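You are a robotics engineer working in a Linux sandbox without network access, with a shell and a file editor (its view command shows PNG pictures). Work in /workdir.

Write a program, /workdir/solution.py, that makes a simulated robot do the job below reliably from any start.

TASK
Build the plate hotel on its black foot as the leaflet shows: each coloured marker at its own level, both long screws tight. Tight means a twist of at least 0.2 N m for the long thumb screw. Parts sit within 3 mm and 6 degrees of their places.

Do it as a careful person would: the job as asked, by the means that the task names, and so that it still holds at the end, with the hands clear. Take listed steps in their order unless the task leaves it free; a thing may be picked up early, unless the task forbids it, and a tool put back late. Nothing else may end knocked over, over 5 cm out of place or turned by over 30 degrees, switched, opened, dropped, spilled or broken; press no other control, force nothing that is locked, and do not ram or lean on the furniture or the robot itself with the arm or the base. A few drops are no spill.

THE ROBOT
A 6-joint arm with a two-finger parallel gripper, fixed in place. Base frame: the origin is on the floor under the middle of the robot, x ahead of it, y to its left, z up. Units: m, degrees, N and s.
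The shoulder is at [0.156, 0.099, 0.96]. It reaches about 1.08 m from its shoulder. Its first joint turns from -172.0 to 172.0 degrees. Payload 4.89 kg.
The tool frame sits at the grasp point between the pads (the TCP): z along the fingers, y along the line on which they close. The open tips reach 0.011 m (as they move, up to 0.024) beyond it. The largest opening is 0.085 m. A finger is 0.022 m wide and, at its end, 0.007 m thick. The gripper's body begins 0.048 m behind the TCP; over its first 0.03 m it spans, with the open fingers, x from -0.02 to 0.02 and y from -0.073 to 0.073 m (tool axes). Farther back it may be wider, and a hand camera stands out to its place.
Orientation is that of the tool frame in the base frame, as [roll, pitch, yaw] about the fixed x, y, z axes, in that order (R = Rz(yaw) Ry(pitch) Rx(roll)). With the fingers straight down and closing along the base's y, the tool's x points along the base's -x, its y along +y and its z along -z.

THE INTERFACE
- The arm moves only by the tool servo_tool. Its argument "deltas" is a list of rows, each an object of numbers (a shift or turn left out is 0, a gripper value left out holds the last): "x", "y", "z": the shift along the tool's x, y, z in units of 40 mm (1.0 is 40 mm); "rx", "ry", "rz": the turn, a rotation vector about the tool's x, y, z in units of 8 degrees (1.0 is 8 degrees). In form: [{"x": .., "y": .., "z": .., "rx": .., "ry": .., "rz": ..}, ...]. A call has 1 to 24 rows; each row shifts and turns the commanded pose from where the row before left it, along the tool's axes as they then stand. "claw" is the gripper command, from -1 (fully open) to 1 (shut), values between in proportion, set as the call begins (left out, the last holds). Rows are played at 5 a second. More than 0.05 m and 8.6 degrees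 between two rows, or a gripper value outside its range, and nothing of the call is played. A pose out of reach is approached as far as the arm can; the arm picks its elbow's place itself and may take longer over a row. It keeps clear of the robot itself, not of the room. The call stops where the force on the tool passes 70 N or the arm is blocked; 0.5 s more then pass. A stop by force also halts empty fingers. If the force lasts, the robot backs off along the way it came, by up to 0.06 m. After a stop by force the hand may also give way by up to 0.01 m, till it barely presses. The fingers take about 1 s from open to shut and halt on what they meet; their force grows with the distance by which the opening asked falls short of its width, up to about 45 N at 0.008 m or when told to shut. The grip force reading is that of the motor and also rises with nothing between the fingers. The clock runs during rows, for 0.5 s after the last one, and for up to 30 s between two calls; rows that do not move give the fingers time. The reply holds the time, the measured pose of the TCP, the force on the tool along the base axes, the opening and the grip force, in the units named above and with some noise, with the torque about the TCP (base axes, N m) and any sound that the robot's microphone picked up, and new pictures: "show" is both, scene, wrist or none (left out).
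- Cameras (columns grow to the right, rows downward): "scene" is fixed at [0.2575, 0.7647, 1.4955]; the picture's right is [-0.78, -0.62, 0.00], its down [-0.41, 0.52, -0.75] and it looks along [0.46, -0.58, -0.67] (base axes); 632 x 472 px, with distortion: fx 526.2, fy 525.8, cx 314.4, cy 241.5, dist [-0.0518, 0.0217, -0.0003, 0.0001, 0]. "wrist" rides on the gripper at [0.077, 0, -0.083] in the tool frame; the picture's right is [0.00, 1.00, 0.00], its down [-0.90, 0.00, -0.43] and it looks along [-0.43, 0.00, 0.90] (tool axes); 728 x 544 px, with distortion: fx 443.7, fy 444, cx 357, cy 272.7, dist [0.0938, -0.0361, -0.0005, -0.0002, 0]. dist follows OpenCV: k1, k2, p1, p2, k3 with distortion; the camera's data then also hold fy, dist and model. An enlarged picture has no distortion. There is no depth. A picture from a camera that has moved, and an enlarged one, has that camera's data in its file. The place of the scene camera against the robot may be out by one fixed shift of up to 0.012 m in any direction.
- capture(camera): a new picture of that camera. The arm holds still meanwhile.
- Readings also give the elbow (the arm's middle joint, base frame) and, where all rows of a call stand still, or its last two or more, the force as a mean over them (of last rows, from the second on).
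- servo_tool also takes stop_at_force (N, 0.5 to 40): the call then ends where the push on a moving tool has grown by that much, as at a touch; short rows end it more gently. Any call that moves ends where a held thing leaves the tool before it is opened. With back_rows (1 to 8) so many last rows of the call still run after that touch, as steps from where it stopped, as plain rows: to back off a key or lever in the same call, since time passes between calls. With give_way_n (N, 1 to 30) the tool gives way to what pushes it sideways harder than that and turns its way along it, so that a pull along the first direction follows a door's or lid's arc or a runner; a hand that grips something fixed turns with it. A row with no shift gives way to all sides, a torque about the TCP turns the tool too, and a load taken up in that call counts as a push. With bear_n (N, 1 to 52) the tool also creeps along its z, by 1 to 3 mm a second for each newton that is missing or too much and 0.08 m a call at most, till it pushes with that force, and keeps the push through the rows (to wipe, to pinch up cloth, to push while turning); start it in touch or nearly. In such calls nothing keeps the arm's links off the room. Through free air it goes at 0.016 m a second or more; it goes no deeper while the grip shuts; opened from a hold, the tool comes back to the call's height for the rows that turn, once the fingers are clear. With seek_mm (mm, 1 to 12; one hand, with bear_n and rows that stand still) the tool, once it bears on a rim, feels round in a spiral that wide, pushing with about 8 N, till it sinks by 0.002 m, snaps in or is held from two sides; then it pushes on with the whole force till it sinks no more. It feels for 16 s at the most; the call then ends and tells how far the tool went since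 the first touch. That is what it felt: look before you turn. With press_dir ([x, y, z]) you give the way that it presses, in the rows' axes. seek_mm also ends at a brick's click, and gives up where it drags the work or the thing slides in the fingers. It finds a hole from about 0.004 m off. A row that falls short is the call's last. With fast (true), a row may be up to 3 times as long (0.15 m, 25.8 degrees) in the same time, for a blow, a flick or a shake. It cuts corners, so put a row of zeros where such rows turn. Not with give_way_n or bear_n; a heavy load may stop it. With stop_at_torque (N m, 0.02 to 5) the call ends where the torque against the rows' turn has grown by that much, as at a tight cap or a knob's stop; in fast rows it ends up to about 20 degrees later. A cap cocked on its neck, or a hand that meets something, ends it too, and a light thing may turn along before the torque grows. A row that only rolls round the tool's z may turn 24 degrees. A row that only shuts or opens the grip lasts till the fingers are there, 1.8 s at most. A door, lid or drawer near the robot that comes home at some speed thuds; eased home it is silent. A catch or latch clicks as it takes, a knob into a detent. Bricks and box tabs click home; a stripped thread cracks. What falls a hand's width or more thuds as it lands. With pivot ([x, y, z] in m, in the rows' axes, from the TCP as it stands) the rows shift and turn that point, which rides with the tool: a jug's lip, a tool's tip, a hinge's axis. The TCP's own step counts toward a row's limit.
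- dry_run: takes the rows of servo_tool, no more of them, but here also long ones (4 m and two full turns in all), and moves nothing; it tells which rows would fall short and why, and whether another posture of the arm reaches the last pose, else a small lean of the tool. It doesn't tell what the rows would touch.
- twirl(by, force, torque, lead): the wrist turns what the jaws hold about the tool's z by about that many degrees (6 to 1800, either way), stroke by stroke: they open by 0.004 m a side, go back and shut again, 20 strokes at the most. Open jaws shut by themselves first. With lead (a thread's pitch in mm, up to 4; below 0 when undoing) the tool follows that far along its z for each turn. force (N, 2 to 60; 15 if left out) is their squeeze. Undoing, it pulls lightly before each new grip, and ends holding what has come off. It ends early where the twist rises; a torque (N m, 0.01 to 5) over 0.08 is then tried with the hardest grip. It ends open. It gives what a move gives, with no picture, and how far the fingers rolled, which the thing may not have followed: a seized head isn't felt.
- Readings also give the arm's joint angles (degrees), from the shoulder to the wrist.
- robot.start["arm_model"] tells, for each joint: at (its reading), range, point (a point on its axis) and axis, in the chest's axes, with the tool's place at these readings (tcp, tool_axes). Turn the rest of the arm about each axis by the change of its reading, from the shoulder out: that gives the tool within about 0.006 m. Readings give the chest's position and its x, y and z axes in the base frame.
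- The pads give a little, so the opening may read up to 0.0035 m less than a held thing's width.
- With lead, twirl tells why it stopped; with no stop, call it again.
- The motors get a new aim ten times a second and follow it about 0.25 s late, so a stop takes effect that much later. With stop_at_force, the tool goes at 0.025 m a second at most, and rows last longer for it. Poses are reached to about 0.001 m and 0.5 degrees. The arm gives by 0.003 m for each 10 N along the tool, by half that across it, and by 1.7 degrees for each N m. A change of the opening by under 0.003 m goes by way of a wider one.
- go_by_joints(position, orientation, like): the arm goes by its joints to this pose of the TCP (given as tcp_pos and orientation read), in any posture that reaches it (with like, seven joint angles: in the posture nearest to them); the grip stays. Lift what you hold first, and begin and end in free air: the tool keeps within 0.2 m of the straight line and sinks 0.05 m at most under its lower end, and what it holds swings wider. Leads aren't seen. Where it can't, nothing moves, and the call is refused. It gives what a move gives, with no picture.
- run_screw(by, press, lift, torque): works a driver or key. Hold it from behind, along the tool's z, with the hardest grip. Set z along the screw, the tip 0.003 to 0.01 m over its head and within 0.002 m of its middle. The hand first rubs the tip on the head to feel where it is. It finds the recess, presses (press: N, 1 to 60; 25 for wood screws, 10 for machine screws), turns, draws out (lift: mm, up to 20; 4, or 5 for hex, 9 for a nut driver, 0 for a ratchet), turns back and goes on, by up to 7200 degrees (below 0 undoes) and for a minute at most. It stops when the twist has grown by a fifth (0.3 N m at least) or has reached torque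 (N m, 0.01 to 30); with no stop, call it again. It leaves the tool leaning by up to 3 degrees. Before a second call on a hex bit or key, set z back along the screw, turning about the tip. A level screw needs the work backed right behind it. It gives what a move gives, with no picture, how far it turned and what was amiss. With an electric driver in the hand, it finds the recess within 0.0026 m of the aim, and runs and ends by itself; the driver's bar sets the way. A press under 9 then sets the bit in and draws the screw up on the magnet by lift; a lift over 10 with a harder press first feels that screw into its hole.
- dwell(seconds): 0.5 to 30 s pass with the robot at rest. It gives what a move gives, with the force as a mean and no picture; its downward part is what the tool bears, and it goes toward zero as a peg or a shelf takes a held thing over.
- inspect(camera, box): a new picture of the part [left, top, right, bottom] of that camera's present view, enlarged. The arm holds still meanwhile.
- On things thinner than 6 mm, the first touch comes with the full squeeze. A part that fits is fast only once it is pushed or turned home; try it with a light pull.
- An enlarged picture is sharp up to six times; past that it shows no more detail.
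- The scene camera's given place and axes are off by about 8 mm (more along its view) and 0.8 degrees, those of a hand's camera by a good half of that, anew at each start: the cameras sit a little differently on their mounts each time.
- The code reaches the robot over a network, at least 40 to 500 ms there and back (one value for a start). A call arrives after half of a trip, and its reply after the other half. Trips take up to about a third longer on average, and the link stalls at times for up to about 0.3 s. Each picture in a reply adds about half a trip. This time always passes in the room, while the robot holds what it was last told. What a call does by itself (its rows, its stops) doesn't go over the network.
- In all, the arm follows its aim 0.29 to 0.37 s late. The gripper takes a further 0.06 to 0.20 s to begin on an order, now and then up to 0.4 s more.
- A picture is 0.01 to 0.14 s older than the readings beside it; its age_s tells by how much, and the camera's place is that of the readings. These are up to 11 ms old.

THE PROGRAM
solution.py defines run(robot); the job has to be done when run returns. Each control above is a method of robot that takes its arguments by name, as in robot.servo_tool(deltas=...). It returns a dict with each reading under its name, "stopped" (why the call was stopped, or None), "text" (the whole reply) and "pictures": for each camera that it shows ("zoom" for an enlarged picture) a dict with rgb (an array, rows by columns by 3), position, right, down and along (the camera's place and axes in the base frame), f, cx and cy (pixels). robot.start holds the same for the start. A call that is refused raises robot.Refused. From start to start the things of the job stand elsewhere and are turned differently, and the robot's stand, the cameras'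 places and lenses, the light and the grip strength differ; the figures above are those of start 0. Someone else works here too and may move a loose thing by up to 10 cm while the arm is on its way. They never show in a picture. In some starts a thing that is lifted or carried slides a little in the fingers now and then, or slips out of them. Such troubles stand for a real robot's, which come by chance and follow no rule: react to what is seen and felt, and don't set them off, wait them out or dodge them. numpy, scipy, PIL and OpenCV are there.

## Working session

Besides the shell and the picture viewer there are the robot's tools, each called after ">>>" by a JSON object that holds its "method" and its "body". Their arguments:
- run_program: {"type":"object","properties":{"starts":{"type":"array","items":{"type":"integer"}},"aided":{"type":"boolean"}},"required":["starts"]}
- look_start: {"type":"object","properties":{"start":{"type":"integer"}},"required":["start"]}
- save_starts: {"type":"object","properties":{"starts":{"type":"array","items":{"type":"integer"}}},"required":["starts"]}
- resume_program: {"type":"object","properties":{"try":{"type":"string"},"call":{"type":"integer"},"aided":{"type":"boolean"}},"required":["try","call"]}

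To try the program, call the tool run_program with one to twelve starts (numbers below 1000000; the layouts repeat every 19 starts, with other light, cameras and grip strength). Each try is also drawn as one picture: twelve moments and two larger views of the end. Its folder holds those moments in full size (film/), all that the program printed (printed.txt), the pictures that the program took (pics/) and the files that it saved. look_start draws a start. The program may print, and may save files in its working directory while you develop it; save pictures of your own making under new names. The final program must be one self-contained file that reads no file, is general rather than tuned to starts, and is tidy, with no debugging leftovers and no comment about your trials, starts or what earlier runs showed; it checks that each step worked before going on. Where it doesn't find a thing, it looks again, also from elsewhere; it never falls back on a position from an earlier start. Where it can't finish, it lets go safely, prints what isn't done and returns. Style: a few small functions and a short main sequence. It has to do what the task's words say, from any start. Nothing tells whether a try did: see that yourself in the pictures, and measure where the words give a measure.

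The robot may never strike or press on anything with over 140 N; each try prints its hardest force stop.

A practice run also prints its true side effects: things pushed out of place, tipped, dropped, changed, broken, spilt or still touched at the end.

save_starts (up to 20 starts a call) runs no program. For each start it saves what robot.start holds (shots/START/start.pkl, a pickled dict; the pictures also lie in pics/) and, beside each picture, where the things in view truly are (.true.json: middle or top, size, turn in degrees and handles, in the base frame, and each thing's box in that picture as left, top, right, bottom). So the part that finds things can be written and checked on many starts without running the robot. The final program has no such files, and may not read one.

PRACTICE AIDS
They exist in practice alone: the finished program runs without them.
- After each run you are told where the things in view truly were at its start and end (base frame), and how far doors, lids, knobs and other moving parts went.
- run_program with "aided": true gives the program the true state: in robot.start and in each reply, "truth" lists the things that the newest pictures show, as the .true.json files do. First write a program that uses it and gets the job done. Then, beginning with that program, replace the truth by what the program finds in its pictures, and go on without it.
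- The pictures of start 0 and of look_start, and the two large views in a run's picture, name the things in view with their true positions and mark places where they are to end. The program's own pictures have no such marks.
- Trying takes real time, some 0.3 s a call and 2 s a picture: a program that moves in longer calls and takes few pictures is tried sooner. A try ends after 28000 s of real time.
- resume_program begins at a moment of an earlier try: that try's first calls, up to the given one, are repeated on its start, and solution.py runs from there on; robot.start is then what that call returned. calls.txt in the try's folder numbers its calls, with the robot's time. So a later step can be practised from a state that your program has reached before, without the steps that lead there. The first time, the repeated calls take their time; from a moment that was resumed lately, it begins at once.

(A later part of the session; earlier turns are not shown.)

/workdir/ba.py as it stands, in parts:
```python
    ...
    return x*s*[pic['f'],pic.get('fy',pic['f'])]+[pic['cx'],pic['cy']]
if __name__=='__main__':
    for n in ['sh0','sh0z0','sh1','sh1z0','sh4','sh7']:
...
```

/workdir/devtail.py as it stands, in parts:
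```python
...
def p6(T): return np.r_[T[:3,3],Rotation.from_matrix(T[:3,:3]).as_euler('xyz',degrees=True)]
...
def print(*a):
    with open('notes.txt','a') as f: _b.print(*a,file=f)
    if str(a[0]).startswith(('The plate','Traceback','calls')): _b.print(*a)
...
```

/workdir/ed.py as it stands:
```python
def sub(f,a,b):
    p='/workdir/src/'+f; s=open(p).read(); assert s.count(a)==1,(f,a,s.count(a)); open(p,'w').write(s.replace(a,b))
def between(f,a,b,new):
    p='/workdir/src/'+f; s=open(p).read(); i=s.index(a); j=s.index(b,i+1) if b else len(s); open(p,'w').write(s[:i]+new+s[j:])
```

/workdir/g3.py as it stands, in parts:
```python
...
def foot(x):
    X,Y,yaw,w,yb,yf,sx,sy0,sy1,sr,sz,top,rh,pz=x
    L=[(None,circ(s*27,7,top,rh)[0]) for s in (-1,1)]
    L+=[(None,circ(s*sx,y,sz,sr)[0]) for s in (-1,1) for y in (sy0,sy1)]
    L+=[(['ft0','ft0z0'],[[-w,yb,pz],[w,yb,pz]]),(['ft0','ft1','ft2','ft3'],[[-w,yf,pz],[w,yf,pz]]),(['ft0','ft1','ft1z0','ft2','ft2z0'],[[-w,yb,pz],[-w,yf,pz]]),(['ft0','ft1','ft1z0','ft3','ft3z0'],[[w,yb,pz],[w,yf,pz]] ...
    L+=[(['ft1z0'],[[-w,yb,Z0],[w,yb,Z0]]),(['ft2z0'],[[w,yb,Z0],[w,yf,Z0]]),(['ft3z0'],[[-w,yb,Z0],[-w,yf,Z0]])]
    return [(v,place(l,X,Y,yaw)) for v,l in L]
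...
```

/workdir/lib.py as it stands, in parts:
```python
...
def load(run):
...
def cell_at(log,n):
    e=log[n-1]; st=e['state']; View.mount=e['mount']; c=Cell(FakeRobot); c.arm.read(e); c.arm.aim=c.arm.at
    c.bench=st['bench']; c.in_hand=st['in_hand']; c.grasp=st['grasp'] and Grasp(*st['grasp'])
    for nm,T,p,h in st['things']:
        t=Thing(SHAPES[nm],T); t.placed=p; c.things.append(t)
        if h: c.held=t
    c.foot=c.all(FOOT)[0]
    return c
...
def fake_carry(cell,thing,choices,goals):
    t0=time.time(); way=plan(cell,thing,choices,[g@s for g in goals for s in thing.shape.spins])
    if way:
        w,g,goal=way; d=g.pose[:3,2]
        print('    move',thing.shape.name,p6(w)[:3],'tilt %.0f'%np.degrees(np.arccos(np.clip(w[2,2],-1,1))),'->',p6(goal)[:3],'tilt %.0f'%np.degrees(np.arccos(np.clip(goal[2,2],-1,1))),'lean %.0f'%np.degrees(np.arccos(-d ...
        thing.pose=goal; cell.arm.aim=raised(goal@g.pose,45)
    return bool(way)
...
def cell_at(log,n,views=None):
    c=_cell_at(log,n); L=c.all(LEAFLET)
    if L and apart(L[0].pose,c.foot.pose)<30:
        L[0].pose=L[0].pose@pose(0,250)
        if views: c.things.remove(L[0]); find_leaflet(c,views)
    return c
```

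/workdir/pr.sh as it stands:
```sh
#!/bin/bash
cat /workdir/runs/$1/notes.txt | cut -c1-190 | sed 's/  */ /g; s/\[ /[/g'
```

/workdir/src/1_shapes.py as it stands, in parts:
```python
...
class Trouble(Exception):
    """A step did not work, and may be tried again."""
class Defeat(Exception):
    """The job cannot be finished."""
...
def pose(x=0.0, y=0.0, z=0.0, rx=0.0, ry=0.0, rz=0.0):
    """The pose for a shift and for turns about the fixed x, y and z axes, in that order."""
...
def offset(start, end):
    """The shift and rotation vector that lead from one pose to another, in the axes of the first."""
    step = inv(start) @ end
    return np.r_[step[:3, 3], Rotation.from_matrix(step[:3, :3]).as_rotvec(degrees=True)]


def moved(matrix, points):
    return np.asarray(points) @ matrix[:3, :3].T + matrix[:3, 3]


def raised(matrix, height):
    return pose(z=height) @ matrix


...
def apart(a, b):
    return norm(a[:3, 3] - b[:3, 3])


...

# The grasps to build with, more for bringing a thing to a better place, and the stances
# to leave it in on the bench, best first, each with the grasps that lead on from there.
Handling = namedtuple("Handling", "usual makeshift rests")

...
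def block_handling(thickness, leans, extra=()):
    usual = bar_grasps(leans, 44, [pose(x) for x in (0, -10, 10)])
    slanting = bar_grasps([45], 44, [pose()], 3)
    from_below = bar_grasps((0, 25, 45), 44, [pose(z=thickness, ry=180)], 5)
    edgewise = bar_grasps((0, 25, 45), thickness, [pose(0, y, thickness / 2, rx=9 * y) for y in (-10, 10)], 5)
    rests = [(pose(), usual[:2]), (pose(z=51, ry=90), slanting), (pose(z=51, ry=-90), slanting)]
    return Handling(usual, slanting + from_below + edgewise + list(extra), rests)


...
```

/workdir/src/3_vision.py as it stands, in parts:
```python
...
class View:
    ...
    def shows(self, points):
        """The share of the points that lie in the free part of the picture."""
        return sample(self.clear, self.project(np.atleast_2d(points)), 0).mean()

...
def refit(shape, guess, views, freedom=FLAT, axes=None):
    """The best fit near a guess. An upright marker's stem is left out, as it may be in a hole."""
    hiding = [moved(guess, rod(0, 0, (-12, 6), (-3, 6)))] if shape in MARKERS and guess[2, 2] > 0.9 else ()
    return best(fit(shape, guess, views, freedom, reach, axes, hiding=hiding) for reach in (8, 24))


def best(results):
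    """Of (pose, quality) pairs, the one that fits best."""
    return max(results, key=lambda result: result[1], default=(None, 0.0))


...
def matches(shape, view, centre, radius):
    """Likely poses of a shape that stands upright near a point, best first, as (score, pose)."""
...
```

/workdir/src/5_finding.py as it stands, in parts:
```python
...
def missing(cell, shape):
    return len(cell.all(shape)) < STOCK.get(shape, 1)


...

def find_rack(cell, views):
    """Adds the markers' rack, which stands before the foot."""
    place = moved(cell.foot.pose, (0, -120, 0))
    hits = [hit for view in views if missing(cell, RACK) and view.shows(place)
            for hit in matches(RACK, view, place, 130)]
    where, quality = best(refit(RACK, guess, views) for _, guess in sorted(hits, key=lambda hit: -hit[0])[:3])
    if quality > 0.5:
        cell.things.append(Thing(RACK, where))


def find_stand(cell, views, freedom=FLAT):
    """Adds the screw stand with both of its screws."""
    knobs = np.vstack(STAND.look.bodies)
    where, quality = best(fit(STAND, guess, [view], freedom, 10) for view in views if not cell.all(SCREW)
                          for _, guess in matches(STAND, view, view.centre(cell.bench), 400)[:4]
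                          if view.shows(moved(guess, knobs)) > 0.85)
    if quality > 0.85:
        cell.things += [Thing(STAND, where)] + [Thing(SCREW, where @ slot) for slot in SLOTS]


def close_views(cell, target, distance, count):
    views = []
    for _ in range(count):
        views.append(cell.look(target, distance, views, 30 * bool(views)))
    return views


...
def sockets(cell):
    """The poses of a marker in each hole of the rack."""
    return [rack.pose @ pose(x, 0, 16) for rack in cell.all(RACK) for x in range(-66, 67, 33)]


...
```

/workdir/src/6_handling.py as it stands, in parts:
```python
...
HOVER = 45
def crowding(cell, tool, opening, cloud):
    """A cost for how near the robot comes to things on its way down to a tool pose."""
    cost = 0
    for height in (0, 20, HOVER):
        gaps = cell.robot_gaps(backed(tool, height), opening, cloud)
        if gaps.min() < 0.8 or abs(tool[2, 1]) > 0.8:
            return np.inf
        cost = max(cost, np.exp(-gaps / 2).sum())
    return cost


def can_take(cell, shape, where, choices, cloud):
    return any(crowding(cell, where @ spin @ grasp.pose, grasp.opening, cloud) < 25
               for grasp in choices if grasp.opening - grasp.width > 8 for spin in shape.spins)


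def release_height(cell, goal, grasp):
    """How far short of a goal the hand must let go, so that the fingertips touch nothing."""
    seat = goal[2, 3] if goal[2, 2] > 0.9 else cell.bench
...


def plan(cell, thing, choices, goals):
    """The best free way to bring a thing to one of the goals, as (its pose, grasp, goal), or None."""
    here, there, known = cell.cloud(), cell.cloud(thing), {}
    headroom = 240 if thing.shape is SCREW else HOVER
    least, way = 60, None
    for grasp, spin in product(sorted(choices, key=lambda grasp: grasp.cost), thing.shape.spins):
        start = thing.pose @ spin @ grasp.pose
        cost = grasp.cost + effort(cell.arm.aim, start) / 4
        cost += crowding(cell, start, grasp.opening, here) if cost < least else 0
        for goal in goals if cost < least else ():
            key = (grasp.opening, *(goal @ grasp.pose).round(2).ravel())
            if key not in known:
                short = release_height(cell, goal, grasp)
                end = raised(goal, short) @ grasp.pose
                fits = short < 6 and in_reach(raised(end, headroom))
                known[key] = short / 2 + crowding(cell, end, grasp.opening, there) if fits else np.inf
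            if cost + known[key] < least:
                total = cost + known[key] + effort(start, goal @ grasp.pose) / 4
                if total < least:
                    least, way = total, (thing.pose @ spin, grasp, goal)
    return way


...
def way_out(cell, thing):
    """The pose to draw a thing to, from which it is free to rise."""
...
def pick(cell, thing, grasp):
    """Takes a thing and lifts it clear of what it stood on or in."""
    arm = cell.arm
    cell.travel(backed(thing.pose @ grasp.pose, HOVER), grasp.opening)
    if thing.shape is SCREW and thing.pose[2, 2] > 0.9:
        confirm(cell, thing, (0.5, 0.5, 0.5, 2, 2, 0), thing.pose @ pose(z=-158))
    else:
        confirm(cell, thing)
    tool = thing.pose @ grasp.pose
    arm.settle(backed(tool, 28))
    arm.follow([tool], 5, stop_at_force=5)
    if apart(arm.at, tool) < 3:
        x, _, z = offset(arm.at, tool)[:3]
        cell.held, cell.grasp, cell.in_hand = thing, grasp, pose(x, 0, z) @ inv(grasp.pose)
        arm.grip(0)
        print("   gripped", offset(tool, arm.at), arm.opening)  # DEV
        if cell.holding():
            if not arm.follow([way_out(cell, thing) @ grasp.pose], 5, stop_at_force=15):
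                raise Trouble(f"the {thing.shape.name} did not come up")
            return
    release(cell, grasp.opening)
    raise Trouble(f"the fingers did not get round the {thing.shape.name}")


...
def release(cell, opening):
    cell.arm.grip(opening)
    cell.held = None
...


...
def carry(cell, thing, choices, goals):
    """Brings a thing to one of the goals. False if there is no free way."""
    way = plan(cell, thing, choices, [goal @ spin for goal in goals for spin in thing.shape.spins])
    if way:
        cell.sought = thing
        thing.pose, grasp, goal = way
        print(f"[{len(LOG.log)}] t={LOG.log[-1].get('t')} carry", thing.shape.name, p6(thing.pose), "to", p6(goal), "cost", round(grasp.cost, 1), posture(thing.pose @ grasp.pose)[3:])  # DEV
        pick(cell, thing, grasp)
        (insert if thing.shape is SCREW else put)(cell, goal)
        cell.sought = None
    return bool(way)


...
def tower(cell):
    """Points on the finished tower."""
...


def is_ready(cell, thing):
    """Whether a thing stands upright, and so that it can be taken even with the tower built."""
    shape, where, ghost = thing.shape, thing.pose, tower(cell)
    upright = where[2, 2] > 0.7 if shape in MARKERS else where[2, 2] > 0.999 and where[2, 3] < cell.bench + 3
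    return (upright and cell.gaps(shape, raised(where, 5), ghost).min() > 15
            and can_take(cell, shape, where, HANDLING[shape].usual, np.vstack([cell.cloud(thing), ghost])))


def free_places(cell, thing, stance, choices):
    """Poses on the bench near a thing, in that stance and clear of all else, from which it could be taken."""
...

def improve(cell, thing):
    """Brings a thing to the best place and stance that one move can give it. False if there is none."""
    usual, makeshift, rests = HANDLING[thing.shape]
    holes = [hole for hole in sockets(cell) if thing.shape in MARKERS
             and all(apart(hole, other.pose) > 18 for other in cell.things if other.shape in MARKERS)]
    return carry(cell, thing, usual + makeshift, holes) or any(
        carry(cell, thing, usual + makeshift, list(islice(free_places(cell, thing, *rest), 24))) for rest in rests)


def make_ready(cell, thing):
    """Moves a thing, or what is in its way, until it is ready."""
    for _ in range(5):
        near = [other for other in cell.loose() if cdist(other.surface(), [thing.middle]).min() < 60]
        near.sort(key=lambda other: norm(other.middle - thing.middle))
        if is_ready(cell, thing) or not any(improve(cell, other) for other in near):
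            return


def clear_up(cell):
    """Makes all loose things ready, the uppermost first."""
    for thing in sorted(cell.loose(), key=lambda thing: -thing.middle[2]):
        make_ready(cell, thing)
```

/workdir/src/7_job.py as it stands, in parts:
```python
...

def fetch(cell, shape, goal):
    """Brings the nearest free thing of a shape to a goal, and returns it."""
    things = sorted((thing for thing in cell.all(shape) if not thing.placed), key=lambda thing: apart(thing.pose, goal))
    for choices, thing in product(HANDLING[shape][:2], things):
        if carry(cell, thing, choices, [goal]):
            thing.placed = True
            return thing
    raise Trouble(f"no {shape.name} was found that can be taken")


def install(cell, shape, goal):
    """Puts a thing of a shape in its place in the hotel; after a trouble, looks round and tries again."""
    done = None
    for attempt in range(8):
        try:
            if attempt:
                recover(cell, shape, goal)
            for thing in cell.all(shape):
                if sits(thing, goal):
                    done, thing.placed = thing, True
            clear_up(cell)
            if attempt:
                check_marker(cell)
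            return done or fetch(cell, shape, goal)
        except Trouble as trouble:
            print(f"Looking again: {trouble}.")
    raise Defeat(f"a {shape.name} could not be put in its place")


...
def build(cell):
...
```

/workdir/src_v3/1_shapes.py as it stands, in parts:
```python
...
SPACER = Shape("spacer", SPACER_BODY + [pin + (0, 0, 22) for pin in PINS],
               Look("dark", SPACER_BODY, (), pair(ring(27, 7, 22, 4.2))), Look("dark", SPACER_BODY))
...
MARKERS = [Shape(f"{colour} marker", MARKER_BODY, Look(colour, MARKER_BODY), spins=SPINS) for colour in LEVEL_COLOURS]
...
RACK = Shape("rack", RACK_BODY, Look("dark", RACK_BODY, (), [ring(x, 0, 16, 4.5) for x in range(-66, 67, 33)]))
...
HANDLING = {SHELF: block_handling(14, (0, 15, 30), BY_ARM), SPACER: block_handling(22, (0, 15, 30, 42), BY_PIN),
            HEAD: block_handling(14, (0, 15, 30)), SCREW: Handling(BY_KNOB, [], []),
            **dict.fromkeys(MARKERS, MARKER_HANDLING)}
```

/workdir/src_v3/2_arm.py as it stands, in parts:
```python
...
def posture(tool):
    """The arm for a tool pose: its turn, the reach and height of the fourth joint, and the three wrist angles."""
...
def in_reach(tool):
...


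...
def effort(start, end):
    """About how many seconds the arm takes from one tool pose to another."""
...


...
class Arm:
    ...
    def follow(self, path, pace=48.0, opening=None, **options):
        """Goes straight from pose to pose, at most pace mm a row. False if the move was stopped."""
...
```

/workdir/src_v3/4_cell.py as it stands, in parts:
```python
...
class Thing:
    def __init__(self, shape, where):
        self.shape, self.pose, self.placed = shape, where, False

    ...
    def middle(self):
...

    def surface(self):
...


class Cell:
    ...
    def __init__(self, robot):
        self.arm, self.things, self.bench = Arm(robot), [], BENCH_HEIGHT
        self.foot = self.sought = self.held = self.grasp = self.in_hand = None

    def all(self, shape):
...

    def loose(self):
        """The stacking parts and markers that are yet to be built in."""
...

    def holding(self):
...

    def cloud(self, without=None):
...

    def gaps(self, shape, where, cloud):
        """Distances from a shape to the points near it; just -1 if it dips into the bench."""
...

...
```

```bash
cd /workdir; python3 - <<'E'
from ed import *
sub('4_cell.py','self.shape, self.pose, self.placed = shape, where, False','self.shape, self.pose, self.placed, self.moves = shape, where, False, 0')
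sub('4_cell.py','''        self.foot = self.sought''','''        self.missed = []  # tool poses at which a grasp has failed
        self.foot = self.sought''')
sub('6_handling.py','for height in (0, 20, HOVER):','for height in (0, HOVER, 9, 18, 27, 36):')
sub('6_handling.py','''        cost = grasp.cost + effort(cell.arm.aim, start) / 4
''','''        cost = grasp.cost + effort(cell.arm.aim, start) / 4
        cost += sum(12 for tool in cell.missed if norm(offset(tool, start)) < 14)
''')
sub('6_handling.py','''        if cell.holding():
            if not arm.follow([way_out(cell, thing) @ grasp.pose], 5, stop_at_force=15):
                raise Trouble(f"the {thing.shape.name} did not come up")
            return
    release(cell, grasp.opening)
    raise Trouble(f"the fingers did not get round the {thing.shape.name}")
''','''        if cell.holding() and arm.follow([way_out(cell, thing) @ grasp.pose], 5, stop_at_force=15):
            return
        if cell.holding():
            arm.follow([tool], 5, stop_at_force=6)
    cell.missed.append(tool)
    release(cell, grasp.opening)
    raise Trouble(f"the {thing.shape.name} could not be taken")
''')
sub('6_handling.py','''        cell.sought = None
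''','''        cell.sought = None
        thing.moves += 1
''')
between('6_handling.py','def make_ready','def clear_up','''def make_ready(cell, thing):
    """Moves a thing, or what is in its way, until it is ready."""
    while not is_ready(cell, thing):
        near = [other for other in cell.loose() if other.moves < 4 and cdist(other.surface(), [thing.middle]).min() < 60]
        if not any(improve(cell, other) for other in sorted(near, key=lambda other: norm(other.middle - thing.middle))):
            return


''')
between('5_finding.py','def find_rack','def find_stand','''def find_rack(cell, views):
    """Adds the markers' rack, which stands before the foot; looks closer if the views do not show it well."""
    place = moved(cell.foot.pose, (0, -120, 0))
    for closer in (False, True):
        if missing(cell, RACK):
            views = close_views(cell, place, 330, 2) if closer else views
            hits = [hit for view in views if view.shows(place) for hit in matches(RACK, view, place, 130)]
            hits.sort(key=lambda hit: -hit[0])
            where, quality = best(refit(RACK, guess, views) for _, guess in hits[:3])
            if quality > 0.55:
                cell.things.append(Thing(RACK, where))


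''')
E
for r in 212 222; do ./pr.sh 019_start$r | grep -B4 -A3 "not where it should" | head -40; echo; done
```

```text
 gripped [0.7 -0.4 -0.3 0.4 -0.1 -0.2] 44.8
 hold [0.2 0. -2.5 0.8 0.3 -0. ] 0.49
 put shelf [0.1 -0.9 2.3] 0
 confirm shelf [0.3 -0.6 0.2 -0. -0. 1.5] 0.3
Looking again: the shelf is not where it should be.
 lost ['shelf']
 [404] stray shelf [973. -618.3 829.3] [965.6 -606.9 888.7 -69. -7.1 -94.9] 0.24
 [412] stray shelf [1001.1 204.5 839.1] [1036.9 153.9 877.3 -51.5 -19.4 5.8] 0.15

 hold [3.3 0.3 -4.7 0.6 -0.8 -0.4] 0.29
 put spacer [-0.4 -0.8 8. ] 0
 felt [1.8 -0.6 -3. ]
 confirm spacer [-0. -21.1 7.9 -22.1 -0. 0. ] 0.26
Looking again: the spacer is not where it should be.
 lost ['spacer']
 [50] stray spacer [943.9 78.7 793.5] [949.6 53.3 790.9 112.8 -89.5 -164.5] 0.9
 survey: missing []
--
 put spacer [-0.2 -0.4 -0.5] 0
 confirm spacer [0.2 -0.3 -0.5 0. 0. 0.2] 0.75
[264] t=631.1 carry shelf [694.2 238.4 740.5 -0. 0. -86.6] to [819.9 -50. 828.5 -0. -0. -90. ] cost 0.0 [0. 0. -95.8]
 confirm shelf [-1.7 0.8 -0. 0. 0. -2.4] 0.05
Looking again: the shelf is not where it should be.
 lost ['shelf', 'screw', 'screw stand']
Looking again: there is no place to look from.
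 lost ['shelf']
```

```bash
cd /workdir; ./pr.sh 019_start222 | sed -n '20,52p'; ./pr.sh 019_start222 | grep -A6 "confirm shelf .* 0.05"
```

```text
 screw stand [947. 373.2 740.5 -0. -0. 104.6]
 screw [954.5 344.2 925.5 -0. -0. 104.6]
 screw [939.5 402.3 925.5 -0. -0. 104.6]
 rack [698. -50. 740.4 -0. 0. 89.9]
 red marker [645.4 -43.4 750.5 0. 0. 6.2]
 yellow marker [667.7 18. 750.5 0. 0. -19.6]
 green marker [753.8 -131. 750.5 0. 0. 78.4]
 blue marker [629.1 31.1 750.5 0. 0. -31.5]
 purple marker [607.8 -26. 750.5 0. 0. 32.8]
[19] t=62.5 carry spacer [991. 165. 740.5 -0. -0. -83.5] to [939.9 69.9 791.5 -45. -90. 0. ] cost 8.0 [-8.5 28.9 72.7]
 confirm spacer [-0.9 0.7 -0.3 -0. -0. -0.7] 0.79
 gripped [0.5 -0.2 0.1 -0. 0.1 -0.2] 7.9
 hold [3.3 0.3 -4.7 0.6 -0.8 -0.4] 0.29
 put spacer [-0.4 -0.8 8. ] 0
 felt [1.8 -0.6 -3. ]
 confirm spacer [-0. -21.1 7.9 -22.1 -0. 0. ] 0.26
Looking again: the spacer is not where it should be.
 lost ['spacer']
 [50] stray spacer [943.9 78.7 793.5] [949.6 53.3 790.9 112.8 -89.5 -164.5] 0.9
 survey: missing []
[50] t=177.0 carry spacer [949.6 53.3 790.9 112.8 -89.5 -164.5] to [939.9 69.9 791.5 -45. -90. 0. ] cost 8.0 [-57.5 -37.2 -55.2]
 confirm spacer [0.2 0.7 -1.7 1.9 0. 0.1] 0.9
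 gripped [-0.1 0.2 -0. 0.1 0. -0.1] 8.200000000000001
 hold [-0.5 -0.1 0.3 -0.3 0.6 -0.2] 0.82
 put spacer [0.4 -0.5 0.1] 0
 confirm spacer [-0.3 0.2 -1.5 -0.1 0. 0. ] 0.9
[67] t=216.6 carry spacer [941.1 69. 791.2 -39.1 -90. -6.1] to [939.9 69.9 791.5 -45. -90. 0. ] cost 8.0 [-59.6 -31.2 -50.6]
 confirm spacer [-0. 0.1 -0.2 -0.1 0. 0. ] 0.99
 gripped [0.4 -0.3 0. -0.3 -0.4 0.1] 8.1
 hold [-0.1 -0.2 0.5 -0.2 0.8 -0. ] 0.83
 put spacer [0.7 -0.6 0.2] 0
 confirm spacer [-0.2 0.1 -1.6 0. 0. -0. ] 0.88
[83] t=249.8 carry spacer [941.2 68.8 791.3 32.5 -90. -77.5] to [939.9 69.9 791.5 -45. -90. 0. ] cost 8.0 [-59.7 -30.9 -50.4]
 confirm shelf [-1.7 0.8 -0. 0. 0. -2.4] 0.05
Looking again: the shelf is not where it should be.
 lost ['shelf', 'screw', 'screw stand']
Looking again: there is no place to look from.
 lost ['shelf']
 [290] stray shelf [721.1 150.5 751.4] [665.4 153.4 740.5 0. 0. -93.4] 0.97
 survey: missing []
```

```bash
cd /workdir; python3 - <<'E'
from ed import *
between('6_handling.py','def improve','def make_ready','''def improve(cell, thing):
    """Brings a thing to the best place and stance that one move can give it. False if there is none."""
    usual, makeshift, rests = HANDLING[thing.shape]
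    holes = (hole for hole in sockets(cell) if thing.shape in MARKERS
             and all(apart(hole, other.pose) > 18 for other in cell.things if other.shape in MARKERS))
    return any(carry(cell, thing, usual + makeshift, list(islice(goals, 24)))
               for goals in [holes] + [free_places(cell, thing, *rest) for rest in rests] for _ in range(4))


''')
sub('6_handling.py','''    way = plan(cell, thing, choices, [goal @ spin''','''    way = goals and plan(cell, thing, choices, [goal @ spin''')
E
cat > t13.py <<'E'
import lib
from lib import *
def fc(cell,thing,choices,goals):
    r=bool(goals) and fake_carry(cell,thing,choices,goals); thing.moves+=r; return r
lib.carry=fc
def start_state(run):
    log,es,mk=load(run)
    k=[i for i,e in enumerate(log) if e['state'] and e['state']['bench']!=740][0]
    V=[mk(i) for i,(m,e) in enumerate(es) if m<=k]
    n=[i for i,e in enumerate(log) if e['state'] and any(h for *_,h in e['state']['things'])][0]
    c=cell_at(log,n+1,V); c.held=None
    return log,c
if __name__=='__main__':
  for run in sys.argv[1:]:
    run=run.split('/')[-1]
    try: log,c=start_state(run)
    except Exception as e: print(run,repr(e)); continue
    t0=time.time(); print(run,int(run.split('start')[1])%19,len(c.things),flush=True)
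    clear_up(c)
    print('   not ready:',[t.shape.name for t in c.loose() if not is_ready(c,t)],round(time.time()-t0),flush=True)
E
(OMP_NUM_THREADS=1 python3 t13.py runs/019_start2[01]* runs/017_start19[67] > o1.txt 2>&1 &); OMP_NUM_THREADS=1 python3 t13.py runs/019_start22* runs/017_start20[0125] > o2.txt 2>&1; sleep 25; cat o1.txt o2.txt | sed 's/  */ /g'
```

```text
019_start209 0 21
/workdir/t13.py:4: UserWarning: Gimbal lock detected. Setting third angle to zero since it is not possible to uniquely determine all angles.
 r=bool(goals) and fake_carry(cell,thing,choices,goals); thing.moves+=r; return r
 move spacer [939.3 157.2 739.9] tilt 0 -> [929.8 210.4 739.9] tilt 0 lean 0 w 44 56 crowd 5.1 0.6s
 move blue marker [859.1 63.2 755.3] tilt 0 -> [648.1 116.1 755.8] tilt 0 lean 20 w 15 27 crowd 1.9 8.6s
 move red marker [573.6 -8. 754.9] tilt 180 -> [849.9 170.3 747.4] tilt 90 lean 125 w 15 27 crowd 1.7 0.9s
 move red marker [849.9 170.3 747.4] tilt 90 -> [648.2 50.1 755.8] tilt 0 lean 45 w 15 27 crowd 1.8 1.2s
 not ready: [] 21
019_start210 1 21
 move spacer [ 964.7 -300.2 739.8] tilt 0 -> [ 899.7 -279.9 739.8] tilt 0 lean 30 w 8 20 crowd 5.2 1.0s
 move spacer [979.2 302.5 739.8] tilt 0 -> [ 699.6 -439.8 739.8] tilt 0 lean 42 w 44 56 crowd 5.6 1.8s
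 move yellow marker [755.5 20. 749.8] tilt 0 -> [698.1 66.4 755.8] tilt 0 lean 20 w 15 27 crowd 2.3 9.8s
 move blue marker [758.4 34.9 747.3] tilt 90 -> [940.1 240.1 747.3] tilt 90 lean 90 w 15 27 crowd 1.8 1.1s
 move blue marker [940.1 240.1 747.3] tilt 90 -> [697.9 -65.6 755.8] tilt 0 lean 45 w 15 27 crowd 1.8 1.1s
 not ready: [] 26
019_start211 2 20
 move spacer [891.2 49.9 739.9] tilt 0 -> [880. 110.3 739.9] tilt 0 lean 0 w 44 56 crowd 5.1 0.6s
 move shelf [ 608.7 -212.1 739.9] tilt 0 -> [ 640.6 -530. 739.9] tilt 0 lean 0 w 44 56 crowd 3.5 0.5s
 move red marker [ 654.9 -155.3 747.4] tilt 90 -> [ 680.3 -209.9 747.4] tilt 90 lean 90 w 15 27 crowd 1.8 1.5s
 move red marker [ 680.3 -209.9 747.4] tilt 90 -> [ 606.2 -117.3 755.5] tilt 0 lean 45 w 15 27 crowd 1.7 1.8s
 not ready: [] 27
019_start212 3 21
 move spacer [ 925.6 -450.1 739.7] tilt 0 -> [ 850. -450. 739.7] tilt 0 lean 30 w 8 20 crowd 4.9 0.8s
 move purple marker [ 699.1 -102. 749.7] tilt 0 -> [648. -17. 755.4] tilt 0 lean 20 w 15 27 crowd 2.1 10.2s
 move green marker [ 690.3 -125. 754.7] tilt 180 -> [ 730. -210. 754.7] tilt 180 lean 180 w 15 27 crowd 5.2 1.9s
 move green marker [ 730. -210. 754.7] tilt 180 -> [ 610. -450. 747.2] tilt 90 lean 125 w 15 27 crowd 18.2 2.1s
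 move green marker [ 610. -450. 747.2] tilt 90 -> [ 648. -116. 755.4] tilt 0 lean 45 w 15 27 crowd 1.7 2.1s
 not ready: [] 79
019_start213 4 21
 move spacer [ 975.4 -416.7 740. ] tilt 0 -> [ 890. -339.9 740. ] tilt 0 lean 30 w 8 20 crowd 4.9 0.6s
 move spacer [962.4 -68.8 740. ] tilt 0 -> [ 650. -379.9 740. ] tilt 0 lean 0 w 44 56 crowd 5.1 0.8s
 not ready: [] 6
019_start218 9 21
019_start220 11 21
/workdir/t13.py:4: UserWarning: Gimbal lock detected. Setting third angle to zero since it is not possible to uniquely determine all angles.
 r=bool(goals) and fake_carry(cell,thing,choices,goals); thing.moves+=r; return r
 move blue marker [632.6 -67.2 748.1] tilt 90 -> [548.5 -67.2 755.1] tilt 0 lean 45 w 15 21 crowd 10.5 1.5s
 not ready: [] 3
019_start222 13 21
 move spacer [991. 165. 740.5] tilt 0 -> [939.9 69.9 791.5] tilt 90 lean 30 w 8 20 crowd 5.2 0.9s
 move spacer [939.9 69.9 791.5] tilt 90 -> [939.9 69.9 791.5] tilt 90 lean 30 w 8 20 crowd 5.2 0.9s
 move spacer [939.9 69.9 791.5] tilt 90 -> [939.9 69.9 791.5] tilt 90 lean 30 w 8 20 crowd 5.2 0.9s
 move spacer [939.9 69.9 791.5] tilt 90 -> [939.9 69.9 791.5] tilt 90 lean 30 w 8 20 crowd 5.2 0.9s
 not ready: ['spacer'] 38
019_start223 14 21
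 move spacer [791.2 119.3 739.2] tilt 0 -> [780.2 159.9 739.2] tilt 0 lean 0 w 44 56 crowd 5.1 0.7s
 move yellow marker [555.8 43.8 749.2] tilt 0 -> [498.3 33.2 755.1] tilt 0 lean 20 w 15 27 crowd 1.8 11.0s
 not ready: [] 15
019_start225 16 22
 move blue marker [553.3 54.7 748.9] tilt 0 -> [498.4 66. 754.8] tilt 0 lean 20 w 15 27 crowd 1.8 10.2s
 not ready: [] 10
019_start226 17 21
 move green marker [629.2 -52.6 750.2] tilt 0 -> [547.8 66.1 756.1] tilt 0 lean 20 w 15 27 crowd 1.8 9.9s
 move yellow marker [633.1 38.8 749.1] tilt 90 -> [ 750. -279.7 747.7] tilt 90 lean 90 w 15 27 crowd 7.4 0.8s
 move yellow marker [ 750. -279.7 747.7] tilt 90 -> [547.9 0.1 756.1] tilt 0 lean 45 w 15 27 crowd 1.8 1.2s
 move red marker [591. 21. 747.7] tilt 90 -> [ 750. -279.7 747.7] tilt 90 lean 90 w 15 27 crowd 10.9 1.0s
 move red marker [ 750. -279.7 747.7] tilt 90 -> [547.9 -32.9 756.1] tilt 0 lean 45 w 15 27 crowd 1.8 0.9s
 not ready: [] 21
019_start227 18 21
 not ready: [] 1
017_start200 10 21
 move spacer [805.6 -3.5 739.8] tilt 0 -> [699.8 350.2 740.2] tilt 0 lean 0 w 44 56 crowd 5.1 0.5s
 move purple marker [572.8 -42.8 750.3] tilt 0 -> [ 498.4 -115.9 756.3] tilt 0 lean 20 w 15 27 crowd 1.9 10.5s
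 move yellow marker [558. -3. 749.7] tilt 0 -> [498.4 16.1 756.3] tilt 0 lean 20 w 15 27 crowd 1.6 9.3s
 not ready: [] 23
017_start201 11 21
 move green marker [ 605. -163.9 750.1] tilt 0 -> [548.2 -33.9 755.5] tilt 0 lean 20 w 15 27 crowd 1.6 5.3s
 move blue marker [632.5 -67.1 748.6] tilt 94 -> [709.8 179.9 746.8] tilt 90 lean 90 w 15 27 crowd 8.0 0.8s
 move blue marker [709.8 179.9 746.8] tilt 90 -> [548.2 -66.9 755.5] tilt 0 lean 45 w 15 27 crowd 1.9 2.0s
 not ready: [] 15
017_start202 12 20
 not ready: [] 3
017_start205 15 21
 move purple marker [ 703.5 -143.2 749.6] tilt 0 -> [648.2 -83.9 756.2] tilt 0 lean 20 w 15 27 crowd 1.8 11.7s
 not ready: [] 13
```

```bash
cd /workdir; tail -12 o1.txt | sed 's/  */ /g'; cat > t14.py <<'E'
from t13 import *
log,c=start_state('019_start222')
t=min(c.all(SPACER),key=lambda t:apart(t.pose,pose(991,165,740)))
us,mk_,rests=HANDLING[SPACER]
G=list(islice(free_places(c,t,*rests[0]),96)); print(len(G),[p6(g)[[0,1,5]] for g in G[::6]])
here,there=c.cloud(),c.cloud(t)
for g in us+mk_:
    cr=crowding(c,t.pose@g.pose,g.opening,here)
    if cr<60:
        print(round(g.cost,1),g.width,g.opening,round(cr,1),posture(t.pose@g.pose),[(round(release_height(c,w,g),1),in_reach(raised(w@g.pose,45)),round(float(crowding(c,w@g.pose,g.opening,there)),1)) for w in G[:3]])
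print([ (p6(x.pose)[[0,1,5]],x.shape.name) for x in c.things if apart(x.pose,t.pose)<260])
E
python3 t14.py 2>&1 | cut -c1-400
```

```text
 move green marker [750. -10.9 754.9] tilt 0 -> [662.3 10.7 755.7] tilt 0 lean 20 w 15 27 crowd 1.9 10.9s
 move purple marker [734.2 38.7 749.1] tilt 37 -> [669.6 109.4 755.6] tilt 0 lean 35 w 15 27 crowd 6.3 4.4s
 move red marker [710.2 23. 747. ] tilt 90 -> [609.9 -70.1 747. ] tilt 90 lean 90 w 15 27 crowd 1.9 1.3s
 move red marker [609.9 -70.1 747. ] tilt 90 -> [659.9 -22.2 755.7] tilt 0 lean 45 w 15 27 crowd 2.8 1.5s
 move blue marker [701.8 106.6 747. ] tilt 90 -> [ 609.9 -110.1 747. ] tilt 90 lean 90 w 15 27 crowd 3.3 1.0s
 move blue marker [ 609.9 -110.1 747. ] tilt 90 -> [667.2 76.5 755.6] tilt 0 lean 45 w 15 27 crowd 1.8 1.4s
 not ready: [] 29
017_start196 6 21
 move purple marker [565.8 -95.2 750.5] tilt 0 -> [498.2 -34. 755.7] tilt 0 lean 20 w 15 27 crowd 1.6 11.1s
 move yellow marker [584.4 -49. 748.5] tilt 92 -> [ 498.2 -100. 755.6] tilt 0 lean 45 w 15 27 crowd 10.4 1.1s
 not ready: [] 13
017_start197 7 21
0 []
8.0 8 20 5.2 [  8.6 739.3  -3.5 -26.1 -15.4 -28.5] []
11.0 8 14 10.8 [  8.6 739.3  -3.5 -26.1 -15.4 -28.5] []
8.0 8 20 4.9 [  4.  715.   -9.5 -30.    1.2   2.1] []
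11.0 8 14 10.6 [  4.  715.   -9.5 -30.    1.2   2.1] []
8.0 8 20 6.0 [ -0.4 722.8  -1.5 -24.8  17.5  33. ] []
11.0 8 14 11.5 [ -0.4 722.8  -1.5 -24.8  17.5  33. ] []
8.0 8 20 5.6 [ -3.1 762.3  20.7 -11.4  27.9  66.8] []
11.0 8 14 11.3 [ -3.1 762.3  20.7 -11.4  27.9  66.8] []
8.0 8 20 5.2 [  8.6 739.3  -3.5 -26.1 -15.4 151.5] []
11.0 8 14 10.8 [  8.6 739.3  -3.5 -26.1 -15.4 151.5] []
8.0 8 20 6.0 [  -0.4  722.8   -1.5  -24.8   17.5 -147. ] []
11.0 8 14 11.5 [  -0.4  722.8   -1.5  -24.8   17.5 -147. ] []
8.0 8 20 5.6 [  -3.1  762.3   20.7  -11.4   27.9 -113.2] []
11.0 8 14 11.3 [  -3.1  762.3   20.7  -11.4   27.9 -113.2] []
9.5 8 20 5.8 [ 10.7 710.9 -63.1 -39.6 -23.4 -25.7] []
12.5 8 14 11.5 [ 10.7 710.9 -63.1 -39.6 -23.4 -25.7] []
9.5 8 20 11.4 [  3.9 675.4 -70.  -45.    1.9   1.9] []
12.5 8 14 17.1 [  3.9 675.4 -70.  -45.    1.9   1.9] []
9.5 8 20 5.9 [ -2.9 685.3 -60.5 -37.7  26.6  30.1] []
12.5 8 14 11.4 [ -2.9 685.3 -60.5 -37.7  26.6  30.1] []
9.5 8 20 5.2 [ -6.6 738.4 -27.2 -16.2  42.6  66.8] []
12.5 8 14 10.8 [ -6.6 738.4 -27.2 -16.2  42.6  66.8] []
9.5 8 20 4.8 [ 10.7 710.9 -63.1 -39.6 -23.4 154.3] []
12.5 8 14 10.5 [ 10.7 710.9 -63.1 -39.6 -23.4 154.3] []
9.5 8 20 5.2 [  -2.9  685.3  -60.5  -37.7   26.6 -149.9] []
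12.5 8 14 10.8 [  -2.9  685.3  -60.5  -37.7   26.6 -149.9] []
9.5 8 20 5.2 [  -6.6  738.4  -27.2  -16.2   42.6 -113.2] []
12.5 8 14 10.8 [  -6.6  738.4  -27.2  -16.2   42.6 -113.2] []
8.0 8 20 5.6 [  6.1 773.8  12.5 -16.3 -25.6 -55.9] []
11.0 8 14 11.3 [  6.1 773.8  12.5 -16.3 -25.6 -55.9] []
8.0 8 20 6.0 [  2.8 728.1  -5.5 -27.4 -12.8 -23.2] []
11.0 8 14 11.5 [  2.8 728.1  -5.5 -27.4 -12.8 -23.2] []
8.0 8 20 4.9 [ -1.8 708.8  -9.1 -29.7   4.1   7.2] []
11.0 8 14 10.6 [ -1.8 708.8  -9.1 -29.7   4.1   7.2] []
8.0 8 20 5.2 [ -6.1 722.1   1.3 -23.   19.8  38.5] []
11.0 8 14 10.8 [ -6.1 722.1   1.3 -23.   19.8  38.5] []
8.0 8 20 5.2 [ -8.4 766.4  25.6  -8.5  28.9  72.7] []
11.0 8 14 11.1 [ -8.4 766.4  25.6  -8.5  28.9  72.7] []
8.0 8 20 5.6 [  6.1 773.8  12.5 -16.3 -25.6 124.1] []
11.0 8 14 11.3 [  6.1 773.8  12.5 -16.3 -25.6 124.1] []
8.0 8 20 6.0 [  2.8 728.1  -5.5 -27.4 -12.8 156.8] []
11.0 8 14 11.5 [  2.8 728.1  -5.5 -27.4 -12.8 156.8] []
8.0 8 20 5.2 [  -6.1  722.1    1.3  -23.    19.8 -141.5] []
11.0 8 14 10.8 [  -6.1  722.1    1.3  -23.    19.8 -141.5] []
8.0 8 20 5.2 [  -8.4  766.4   25.6   -8.5   28.9 -107.3] []
11.0 8 14 11.1 [  -8.4  766.4   25.6   -8.5   28.9 -107.3] []
9.5 8 20 13.0 [  4.7 697.1 -65.4 -41.4 -19.5 -20.7] []
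12.5 8 14 18.5 [  4.7 697.1 -65.4 -41.4 -19.5 -20.7] []
9.5 8 20 5.7 [ -2.4 668.5 -69.6 -44.7   6.3   6.3] []
12.5 8 14 11.4 [ -2.4 668.5 -69.6 -44.7   6.3   6.3] []
9.5 8 20 5.1 [ -8.8 686.1 -56.8 -35.1  30.2  35.6] []
12.5 8 14 10.7 [ -8.8 686.1 -56.8 -35.1  30.2  35.6] []
9.5 8 20 10.0 [-12.  746.1 -18.9 -11.3  43.9  74. ] []
12.5 8 14 15.8 [-12.  746.1 -18.9 -11.3  43.9  74. ] []
9.5 8 20 5.2 [  9.4 759.9 -40.8 -24.5 -39.  125.9] []
12.5 8 14 10.8 [  9.4 759.9 -40.8 -24.5 -39.  125.9] []
9.5 8 20 5.3 [  4.7 697.1 -65.4 -41.4 -19.5 159.3] []
12.5 8 14 10.8 [  4.7 697.1 -65.4 -41.4 -19.5 159.3] []
9.5 8 20 4.7 [  -8.8  686.1  -56.8  -35.1   30.2 -144.4] []
12.5 8 14 10.4 [  -8.8  686.1  -56.8  -35.1   30.2 -144.4] []
9.5 8 20 5.0 [ -12.   746.1  -18.9  -11.3   43.9 -106. ] []
12.5 8 14 10.8 [ -12.   746.1  -18.9  -11.3   43.9 -106. ] []
[(array([895.8, 215.3, -93.4]), 'spacer'), (array([991. , 165. , -83.5]), 'spacer'), (array([947. , 373.2, 104.6]), 'screw stand')]
```

```bash
cd /workdir; python3 - <<'E'
from ed import *
sub('1_shapes.py','''    rests = [(pose(), usual[:2]), (pose(z=51, ry=90), slanting), (pose(z=51, ry=-90), slanting)]
''','''    rests = [(pose(z=51, ry=turn), slanting) for turn in (90, -90)]
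''')
sub('1_shapes.py','''# The grasps to build with, more for bringing a thing to a better place, and the stances
# to leave it in on the bench, best first, each with the grasps that lead on from there.
''','''# The grasps to build with, more for bringing a thing to a better place, and the stances to leave
# it in on the way to standing upright, best first, each with the grasps that lead on from there.
''')
between('6_handling.py','def is_ready',None,'''def is_upright(cell, thing):
    if thing.shape in MARKERS:
        return thing.pose[2, 2] > 0.7
    return thing.pose[2, 2] > 0.999 and thing.pose[2, 3] < cell.bench + 3


def is_ready(cell, thing):
    """Whether a thing stands upright, and so that it can be taken even with the tower built."""
    shape, where, ghost = thing.shape, thing.pose, tower(cell)
    return (is_upright(cell, thing) and cell.gaps(shape, raised(where, 5), ghost).min() > 15
            and can_take(cell, shape, where, HANDLING[shape].usual, np.vstack([cell.cloud(thing), ghost])))


def free_sockets(cell):
    markers = [thing for thing in cell.things if thing.shape in MARKERS]
    return (socket for socket in sockets(cell) if all(apart(socket, marker.pose) > 18 for marker in markers))


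def free_places(cell, thing, stance, choices):
    """Poses on the bench near a thing, in that stance and clear of all else, from which it could be taken."""
    shape, cloud = thing.shape, np.vstack([cell.cloud(thing), tower(cell)])
    places = [cell.foot.pose @ pose(x, y) for x, y in product(range(-480, 481, 30), range(-180, 181, 30))]
    for place, turn in product(sorted(places, key=lambda place: apart(place, thing.pose)), range(0, 360, 45)):
        where = place @ pose(rz=turn) @ stance
        on_bench = (abs(moved(inv(cell.foot.pose) @ where, shape.corners)[:, :2]) < (520, 210)).all()
        if (on_bench and cell.gaps(shape, raised(where, 1), cloud).min() > 18
                and can_take(cell, shape, where, choices, cloud)):
            yield where


def improve(cell, thing):
    """Brings a thing to a place where it is ready, or else into a stance that leads on to one. False if it can't."""
    usual, makeshift, rests = HANDLING[thing.shape]

    def bring(goals):
        return any(carry(cell, thing, usual + makeshift, list(islice(goals, 24))) for _ in range(4))

    if bring(free_sockets(cell) if thing.shape in MARKERS else free_places(cell, thing, pose(), usual[:2])):
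        return True
    for stance, onward in rests:
        if can_take(cell, thing.shape, thing.pose, onward, cell.cloud()):
            break
        if bring(free_places(cell, thing, stance, onward)):
            return True
    return False


def make_ready(cell, thing):
    """Moves a thing, or what is in its way, until it is ready."""
    while not is_ready(cell, thing):
        near = [other for other in cell.loose() if other.moves < 4 and cdist(other.surface(), [thing.middle]).min() < 75]
        if not any(improve(cell, other) for other in sorted(near, key=lambda other: norm(other.middle - thing.middle))):
            return


def clear_up(cell):
    """Makes the loose things ready that have tumbled or are near the tower, the uppermost first."""
    for thing in sorted(cell.loose(), key=lambda thing: -thing.middle[2]):
        if not is_upright(cell, thing) or cdist([thing.middle], tower(cell)).min() < 130:
            make_ready(cell, thing)


''')
between('7_job.py','def fetch','def install','''def fetch(cell, shape, goal):
    """Brings the nearest thing of a shape that can be taken to a goal, and returns it."""
    usual, makeshift, _ = HANDLING[shape]
    things = sorted((thing for thing in cell.all(shape) if not thing.placed), key=lambda thing: apart(thing.pose, goal))
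    for awkward, thing in product((False, True), things):
        if awkward:
            make_ready(cell, thing)
        if carry(cell, thing, usual, [goal]) or awkward and carry(cell, thing, makeshift, [goal]):
            thing.placed = True
            return thing
    raise Trouble(f"no {shape.name} was found that can be taken")


''')
E
cat > t13.py <<'E'
import lib,warnings; warnings.simplefilter('ignore')
from lib import *
def fc(cell,thing,choices,goals):
    if len(goals)==1 and goals[0][2,3]>cell.bench+10 and apart(goals[0]*[[1],[1],[0],[1]],cell.foot.pose*[[1],[1],[0],[1]])<60:
        way=plan(cell,thing,choices,[g@s for g in goals for s in thing.shape.spins])
        if way:
            w,g,goal=way; cr=crowding(cell,w@g.pose,g.opening,cell.cloud()); thing.pose=goal; cell.arm.aim=raised(goal@g.pose,45)
            if g.cost>2.5 or cr>9: print('    build',thing.shape.name,'cost',g.cost,'w',g.width,g.opening,'crowd %.1f'%cr)
        return bool(way)
    r=bool(goals) and fake_carry(cell,thing,choices,goals); thing.moves+=r; return r
lib.carry=fc
def start_state(run):
    log,es,mk=load(run)
    k=[i for i,e in enumerate(log) if e['state'] and e['state']['bench']!=740][0]
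    V=[mk(i) for i,(m,e) in enumerate(es) if m<=k]
    n=[i for i,e in enumerate(log) if e['state'] and any(h for *_,h in e['state']['things'])][0]
    c=cell_at(log,n+1,V); c.held=None
    return log,c
if __name__=='__main__':
  lib.get_bearings=lambda c:None; lib.tighten=lambda *a:True
  def rec(*a): raise Defeat('recover')
  lib.recover=rec
  for run in sys.argv[1:]:
    run=run.split('/')[-1]
    try: log,c=start_state(run)
    except Exception as e: print(run,repr(e)); continue
    t0=time.time(); print(run,int(run.split('start')[1])%19,len(c.things),flush=True)
    try: build(c); print('   done',round(time.time()-t0),flush=True)
    except Defeat as e: print('   FAILED',e)
E
(OMP_NUM_THREADS=1 python3 t13.py runs/019_start2[01]* runs/017_start19[67] > o1.txt 2>&1 &); OMP_NUM_THREADS=1 python3 t13.py runs/019_start22* runs/017_start20[025] > o2.txt 2>&1; sleep 100; cat o1.txt o2.txt | sed 's/  */ /g' | grep -v "marker.*crowd [0-5]\."
```

```text
019_start209 0 21
 move spacer [939.3 157.2 739.9] tilt 0 -> [ 860.3 -219.7 739.9] tilt 0 lean 0 w 44 56 crowd 5.1 0.6s
 build screw cost 6.0 w 26 38 crowd 1.5
 build screw cost 6.0 w 26 38 crowd 1.6
 done 40
019_start210 1 21
 build spacer cost 4.2 w 44 56 crowd 7.6
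 move spacer [ 964.7 -300.2 739.8] tilt 0 -> [ 909.7 -299.9 739.8] tilt 0 lean 30 w 8 20 crowd 5.2 0.8s
 build screw cost 6.0 w 26 38 crowd 1.5
 build screw cost 6.0 w 26 38 crowd 1.5
 done 32
019_start211 2 20
 move spacer [891.2 49.9 739.9] tilt 0 -> [870. 130.2 739.9] tilt 0 lean 0 w 44 56 crowd 5.1 0.7s
 build screw cost 6.0 w 26 38 crowd 1.5
 build screw cost 6.0 w 26 38 crowd 1.4
 done 44
019_start212 3 21
 move green marker [710.1 -80. 754.7] tilt 180 -> [800.1 190. 747.2] tilt 90 lean 125 w 15 27 crowd 10.6 2.4s
 move spacer [ 925.6 -450.1 739.7] tilt 0 -> [ 860. -410. 739.7] tilt 0 lean 30 w 8 20 crowd 4.9 0.8s
 build screw cost 6.0 w 26 38 crowd 1.5
 build screw cost 6.0 w 26 38 crowd 1.4
 done 82
019_start213 4 21
 move spacer [962.4 -68.8 740. ] tilt 0 -> [ 920.1 -279.9 740. ] tilt 0 lean 0 w 44 56 crowd 5.1 0.7s
 move spacer [ 975.4 -416.7 740. ] tilt 0 -> [ 890. -369.9 740. ] tilt 0 lean 30 w 8 20 crowd 4.9 0.6s
 build screw cost 6.0 w 26 38 crowd 1.5
 build screw cost 6.0 w 26 38 crowd 1.5
 done 19
019_start218 9 21
 move spacer [927.4 -52. 739.4] tilt 0 -> [ 919.9 -100. 739.5] tilt 0 lean 0 w 44 56 crowd 6.2 0.8s
 move purple marker [734.2 38.7 749.1] tilt 37 -> [669.6 109.4 755.6] tilt 0 lean 35 w 15 27 crowd 6.3 4.7s
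 build screw cost 6.0 w 26 38 crowd 1.4
 build screw cost 6.0 w 26 38 crowd 1.4
 done 49
017_start196 6 21
 move yellow marker [584.4 -49. 748.5] tilt 92 -> [ 498.2 -100. 755.6] tilt 0 lean 45 w 15 27 crowd 10.4 1.2s
 build screw cost 6.0 w 26 38 crowd 1.5
 build screw cost 6.0 w 26 38 crowd 1.4
 done 29
017_start197 7 21
019_start220 11 21
 move blue marker [632.6 -67.2 748.1] tilt 90 -> [548.5 -67.2 755.1] tilt 0 lean 45 w 15 21 crowd 10.5 1.5s
 build screw cost 6.0 w 26 38 crowd 1.5
 build screw cost 6.0 w 26 38 crowd 1.5
 done 20
019_start222 13 21
 move spacer [991. 165. 740.5] tilt 0 -> [940. 189.9 740.5] tilt 0 lean 30 w 8 20 crowd 5.0 0.8s
 build screw cost 6.0 w 26 38 crowd 1.4
 build screw cost 6.0 w 26 38 crowd 1.4
 done 16
019_start223 14 21
 move spacer [791.2 119.3 739.2] tilt 0 -> [770.2 180. 739.2] tilt 0 lean 0 w 44 56 crowd 5.1 0.7s
 build screw cost 6.0 w 26 38 crowd 2.0
 build screw cost 6.0 w 26 38 crowd 1.5
 done 31
019_start225 16 22
 build screw cost 6.0 w 26 38 crowd 1.5
 build screw cost 6.0 w 26 38 crowd 3.0
 done 24
019_start226 17 21
 move yellow marker [633.1 38.8 749.1] tilt 90 -> [489.9 -29.9 747.7] tilt 90 lean 90 w 15 27 crowd 7.4 0.8s
 move red marker [591. 21. 747.7] tilt 90 -> [489.8 90.1 747.7] tilt 90 lean 90 w 15 27 crowd 10.8 1.0s
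 build screw cost 6.0 w 26 38 crowd 1.5
 build screw cost 6.0 w 26 38 crowd 1.5
 done 40
019_start227 18 21
 build screw cost 6.0 w 26 38 crowd 2.0
 build screw cost 6.0 w 26 38 crowd 1.4
 done 15
017_start200 10 21
 move spacer [805.6 -3.5 739.8] tilt 0 -> [709.8 340.2 740.2] tilt 0 lean 0 w 44 56 crowd 5.1 0.5s
 build screw cost 6.0 w 26 38 crowd 1.5
 build screw cost 6.0 w 26 38 crowd 1.5
 done 33
017_start202 12 20
Looking again: no spacer was found that can be taken.
 FAILED recover
017_start205 15 21
 build screw cost 6.0 w 26 38 crowd 1.4
 build screw cost 6.0 w 26 38 crowd 1.5
 done 24
```

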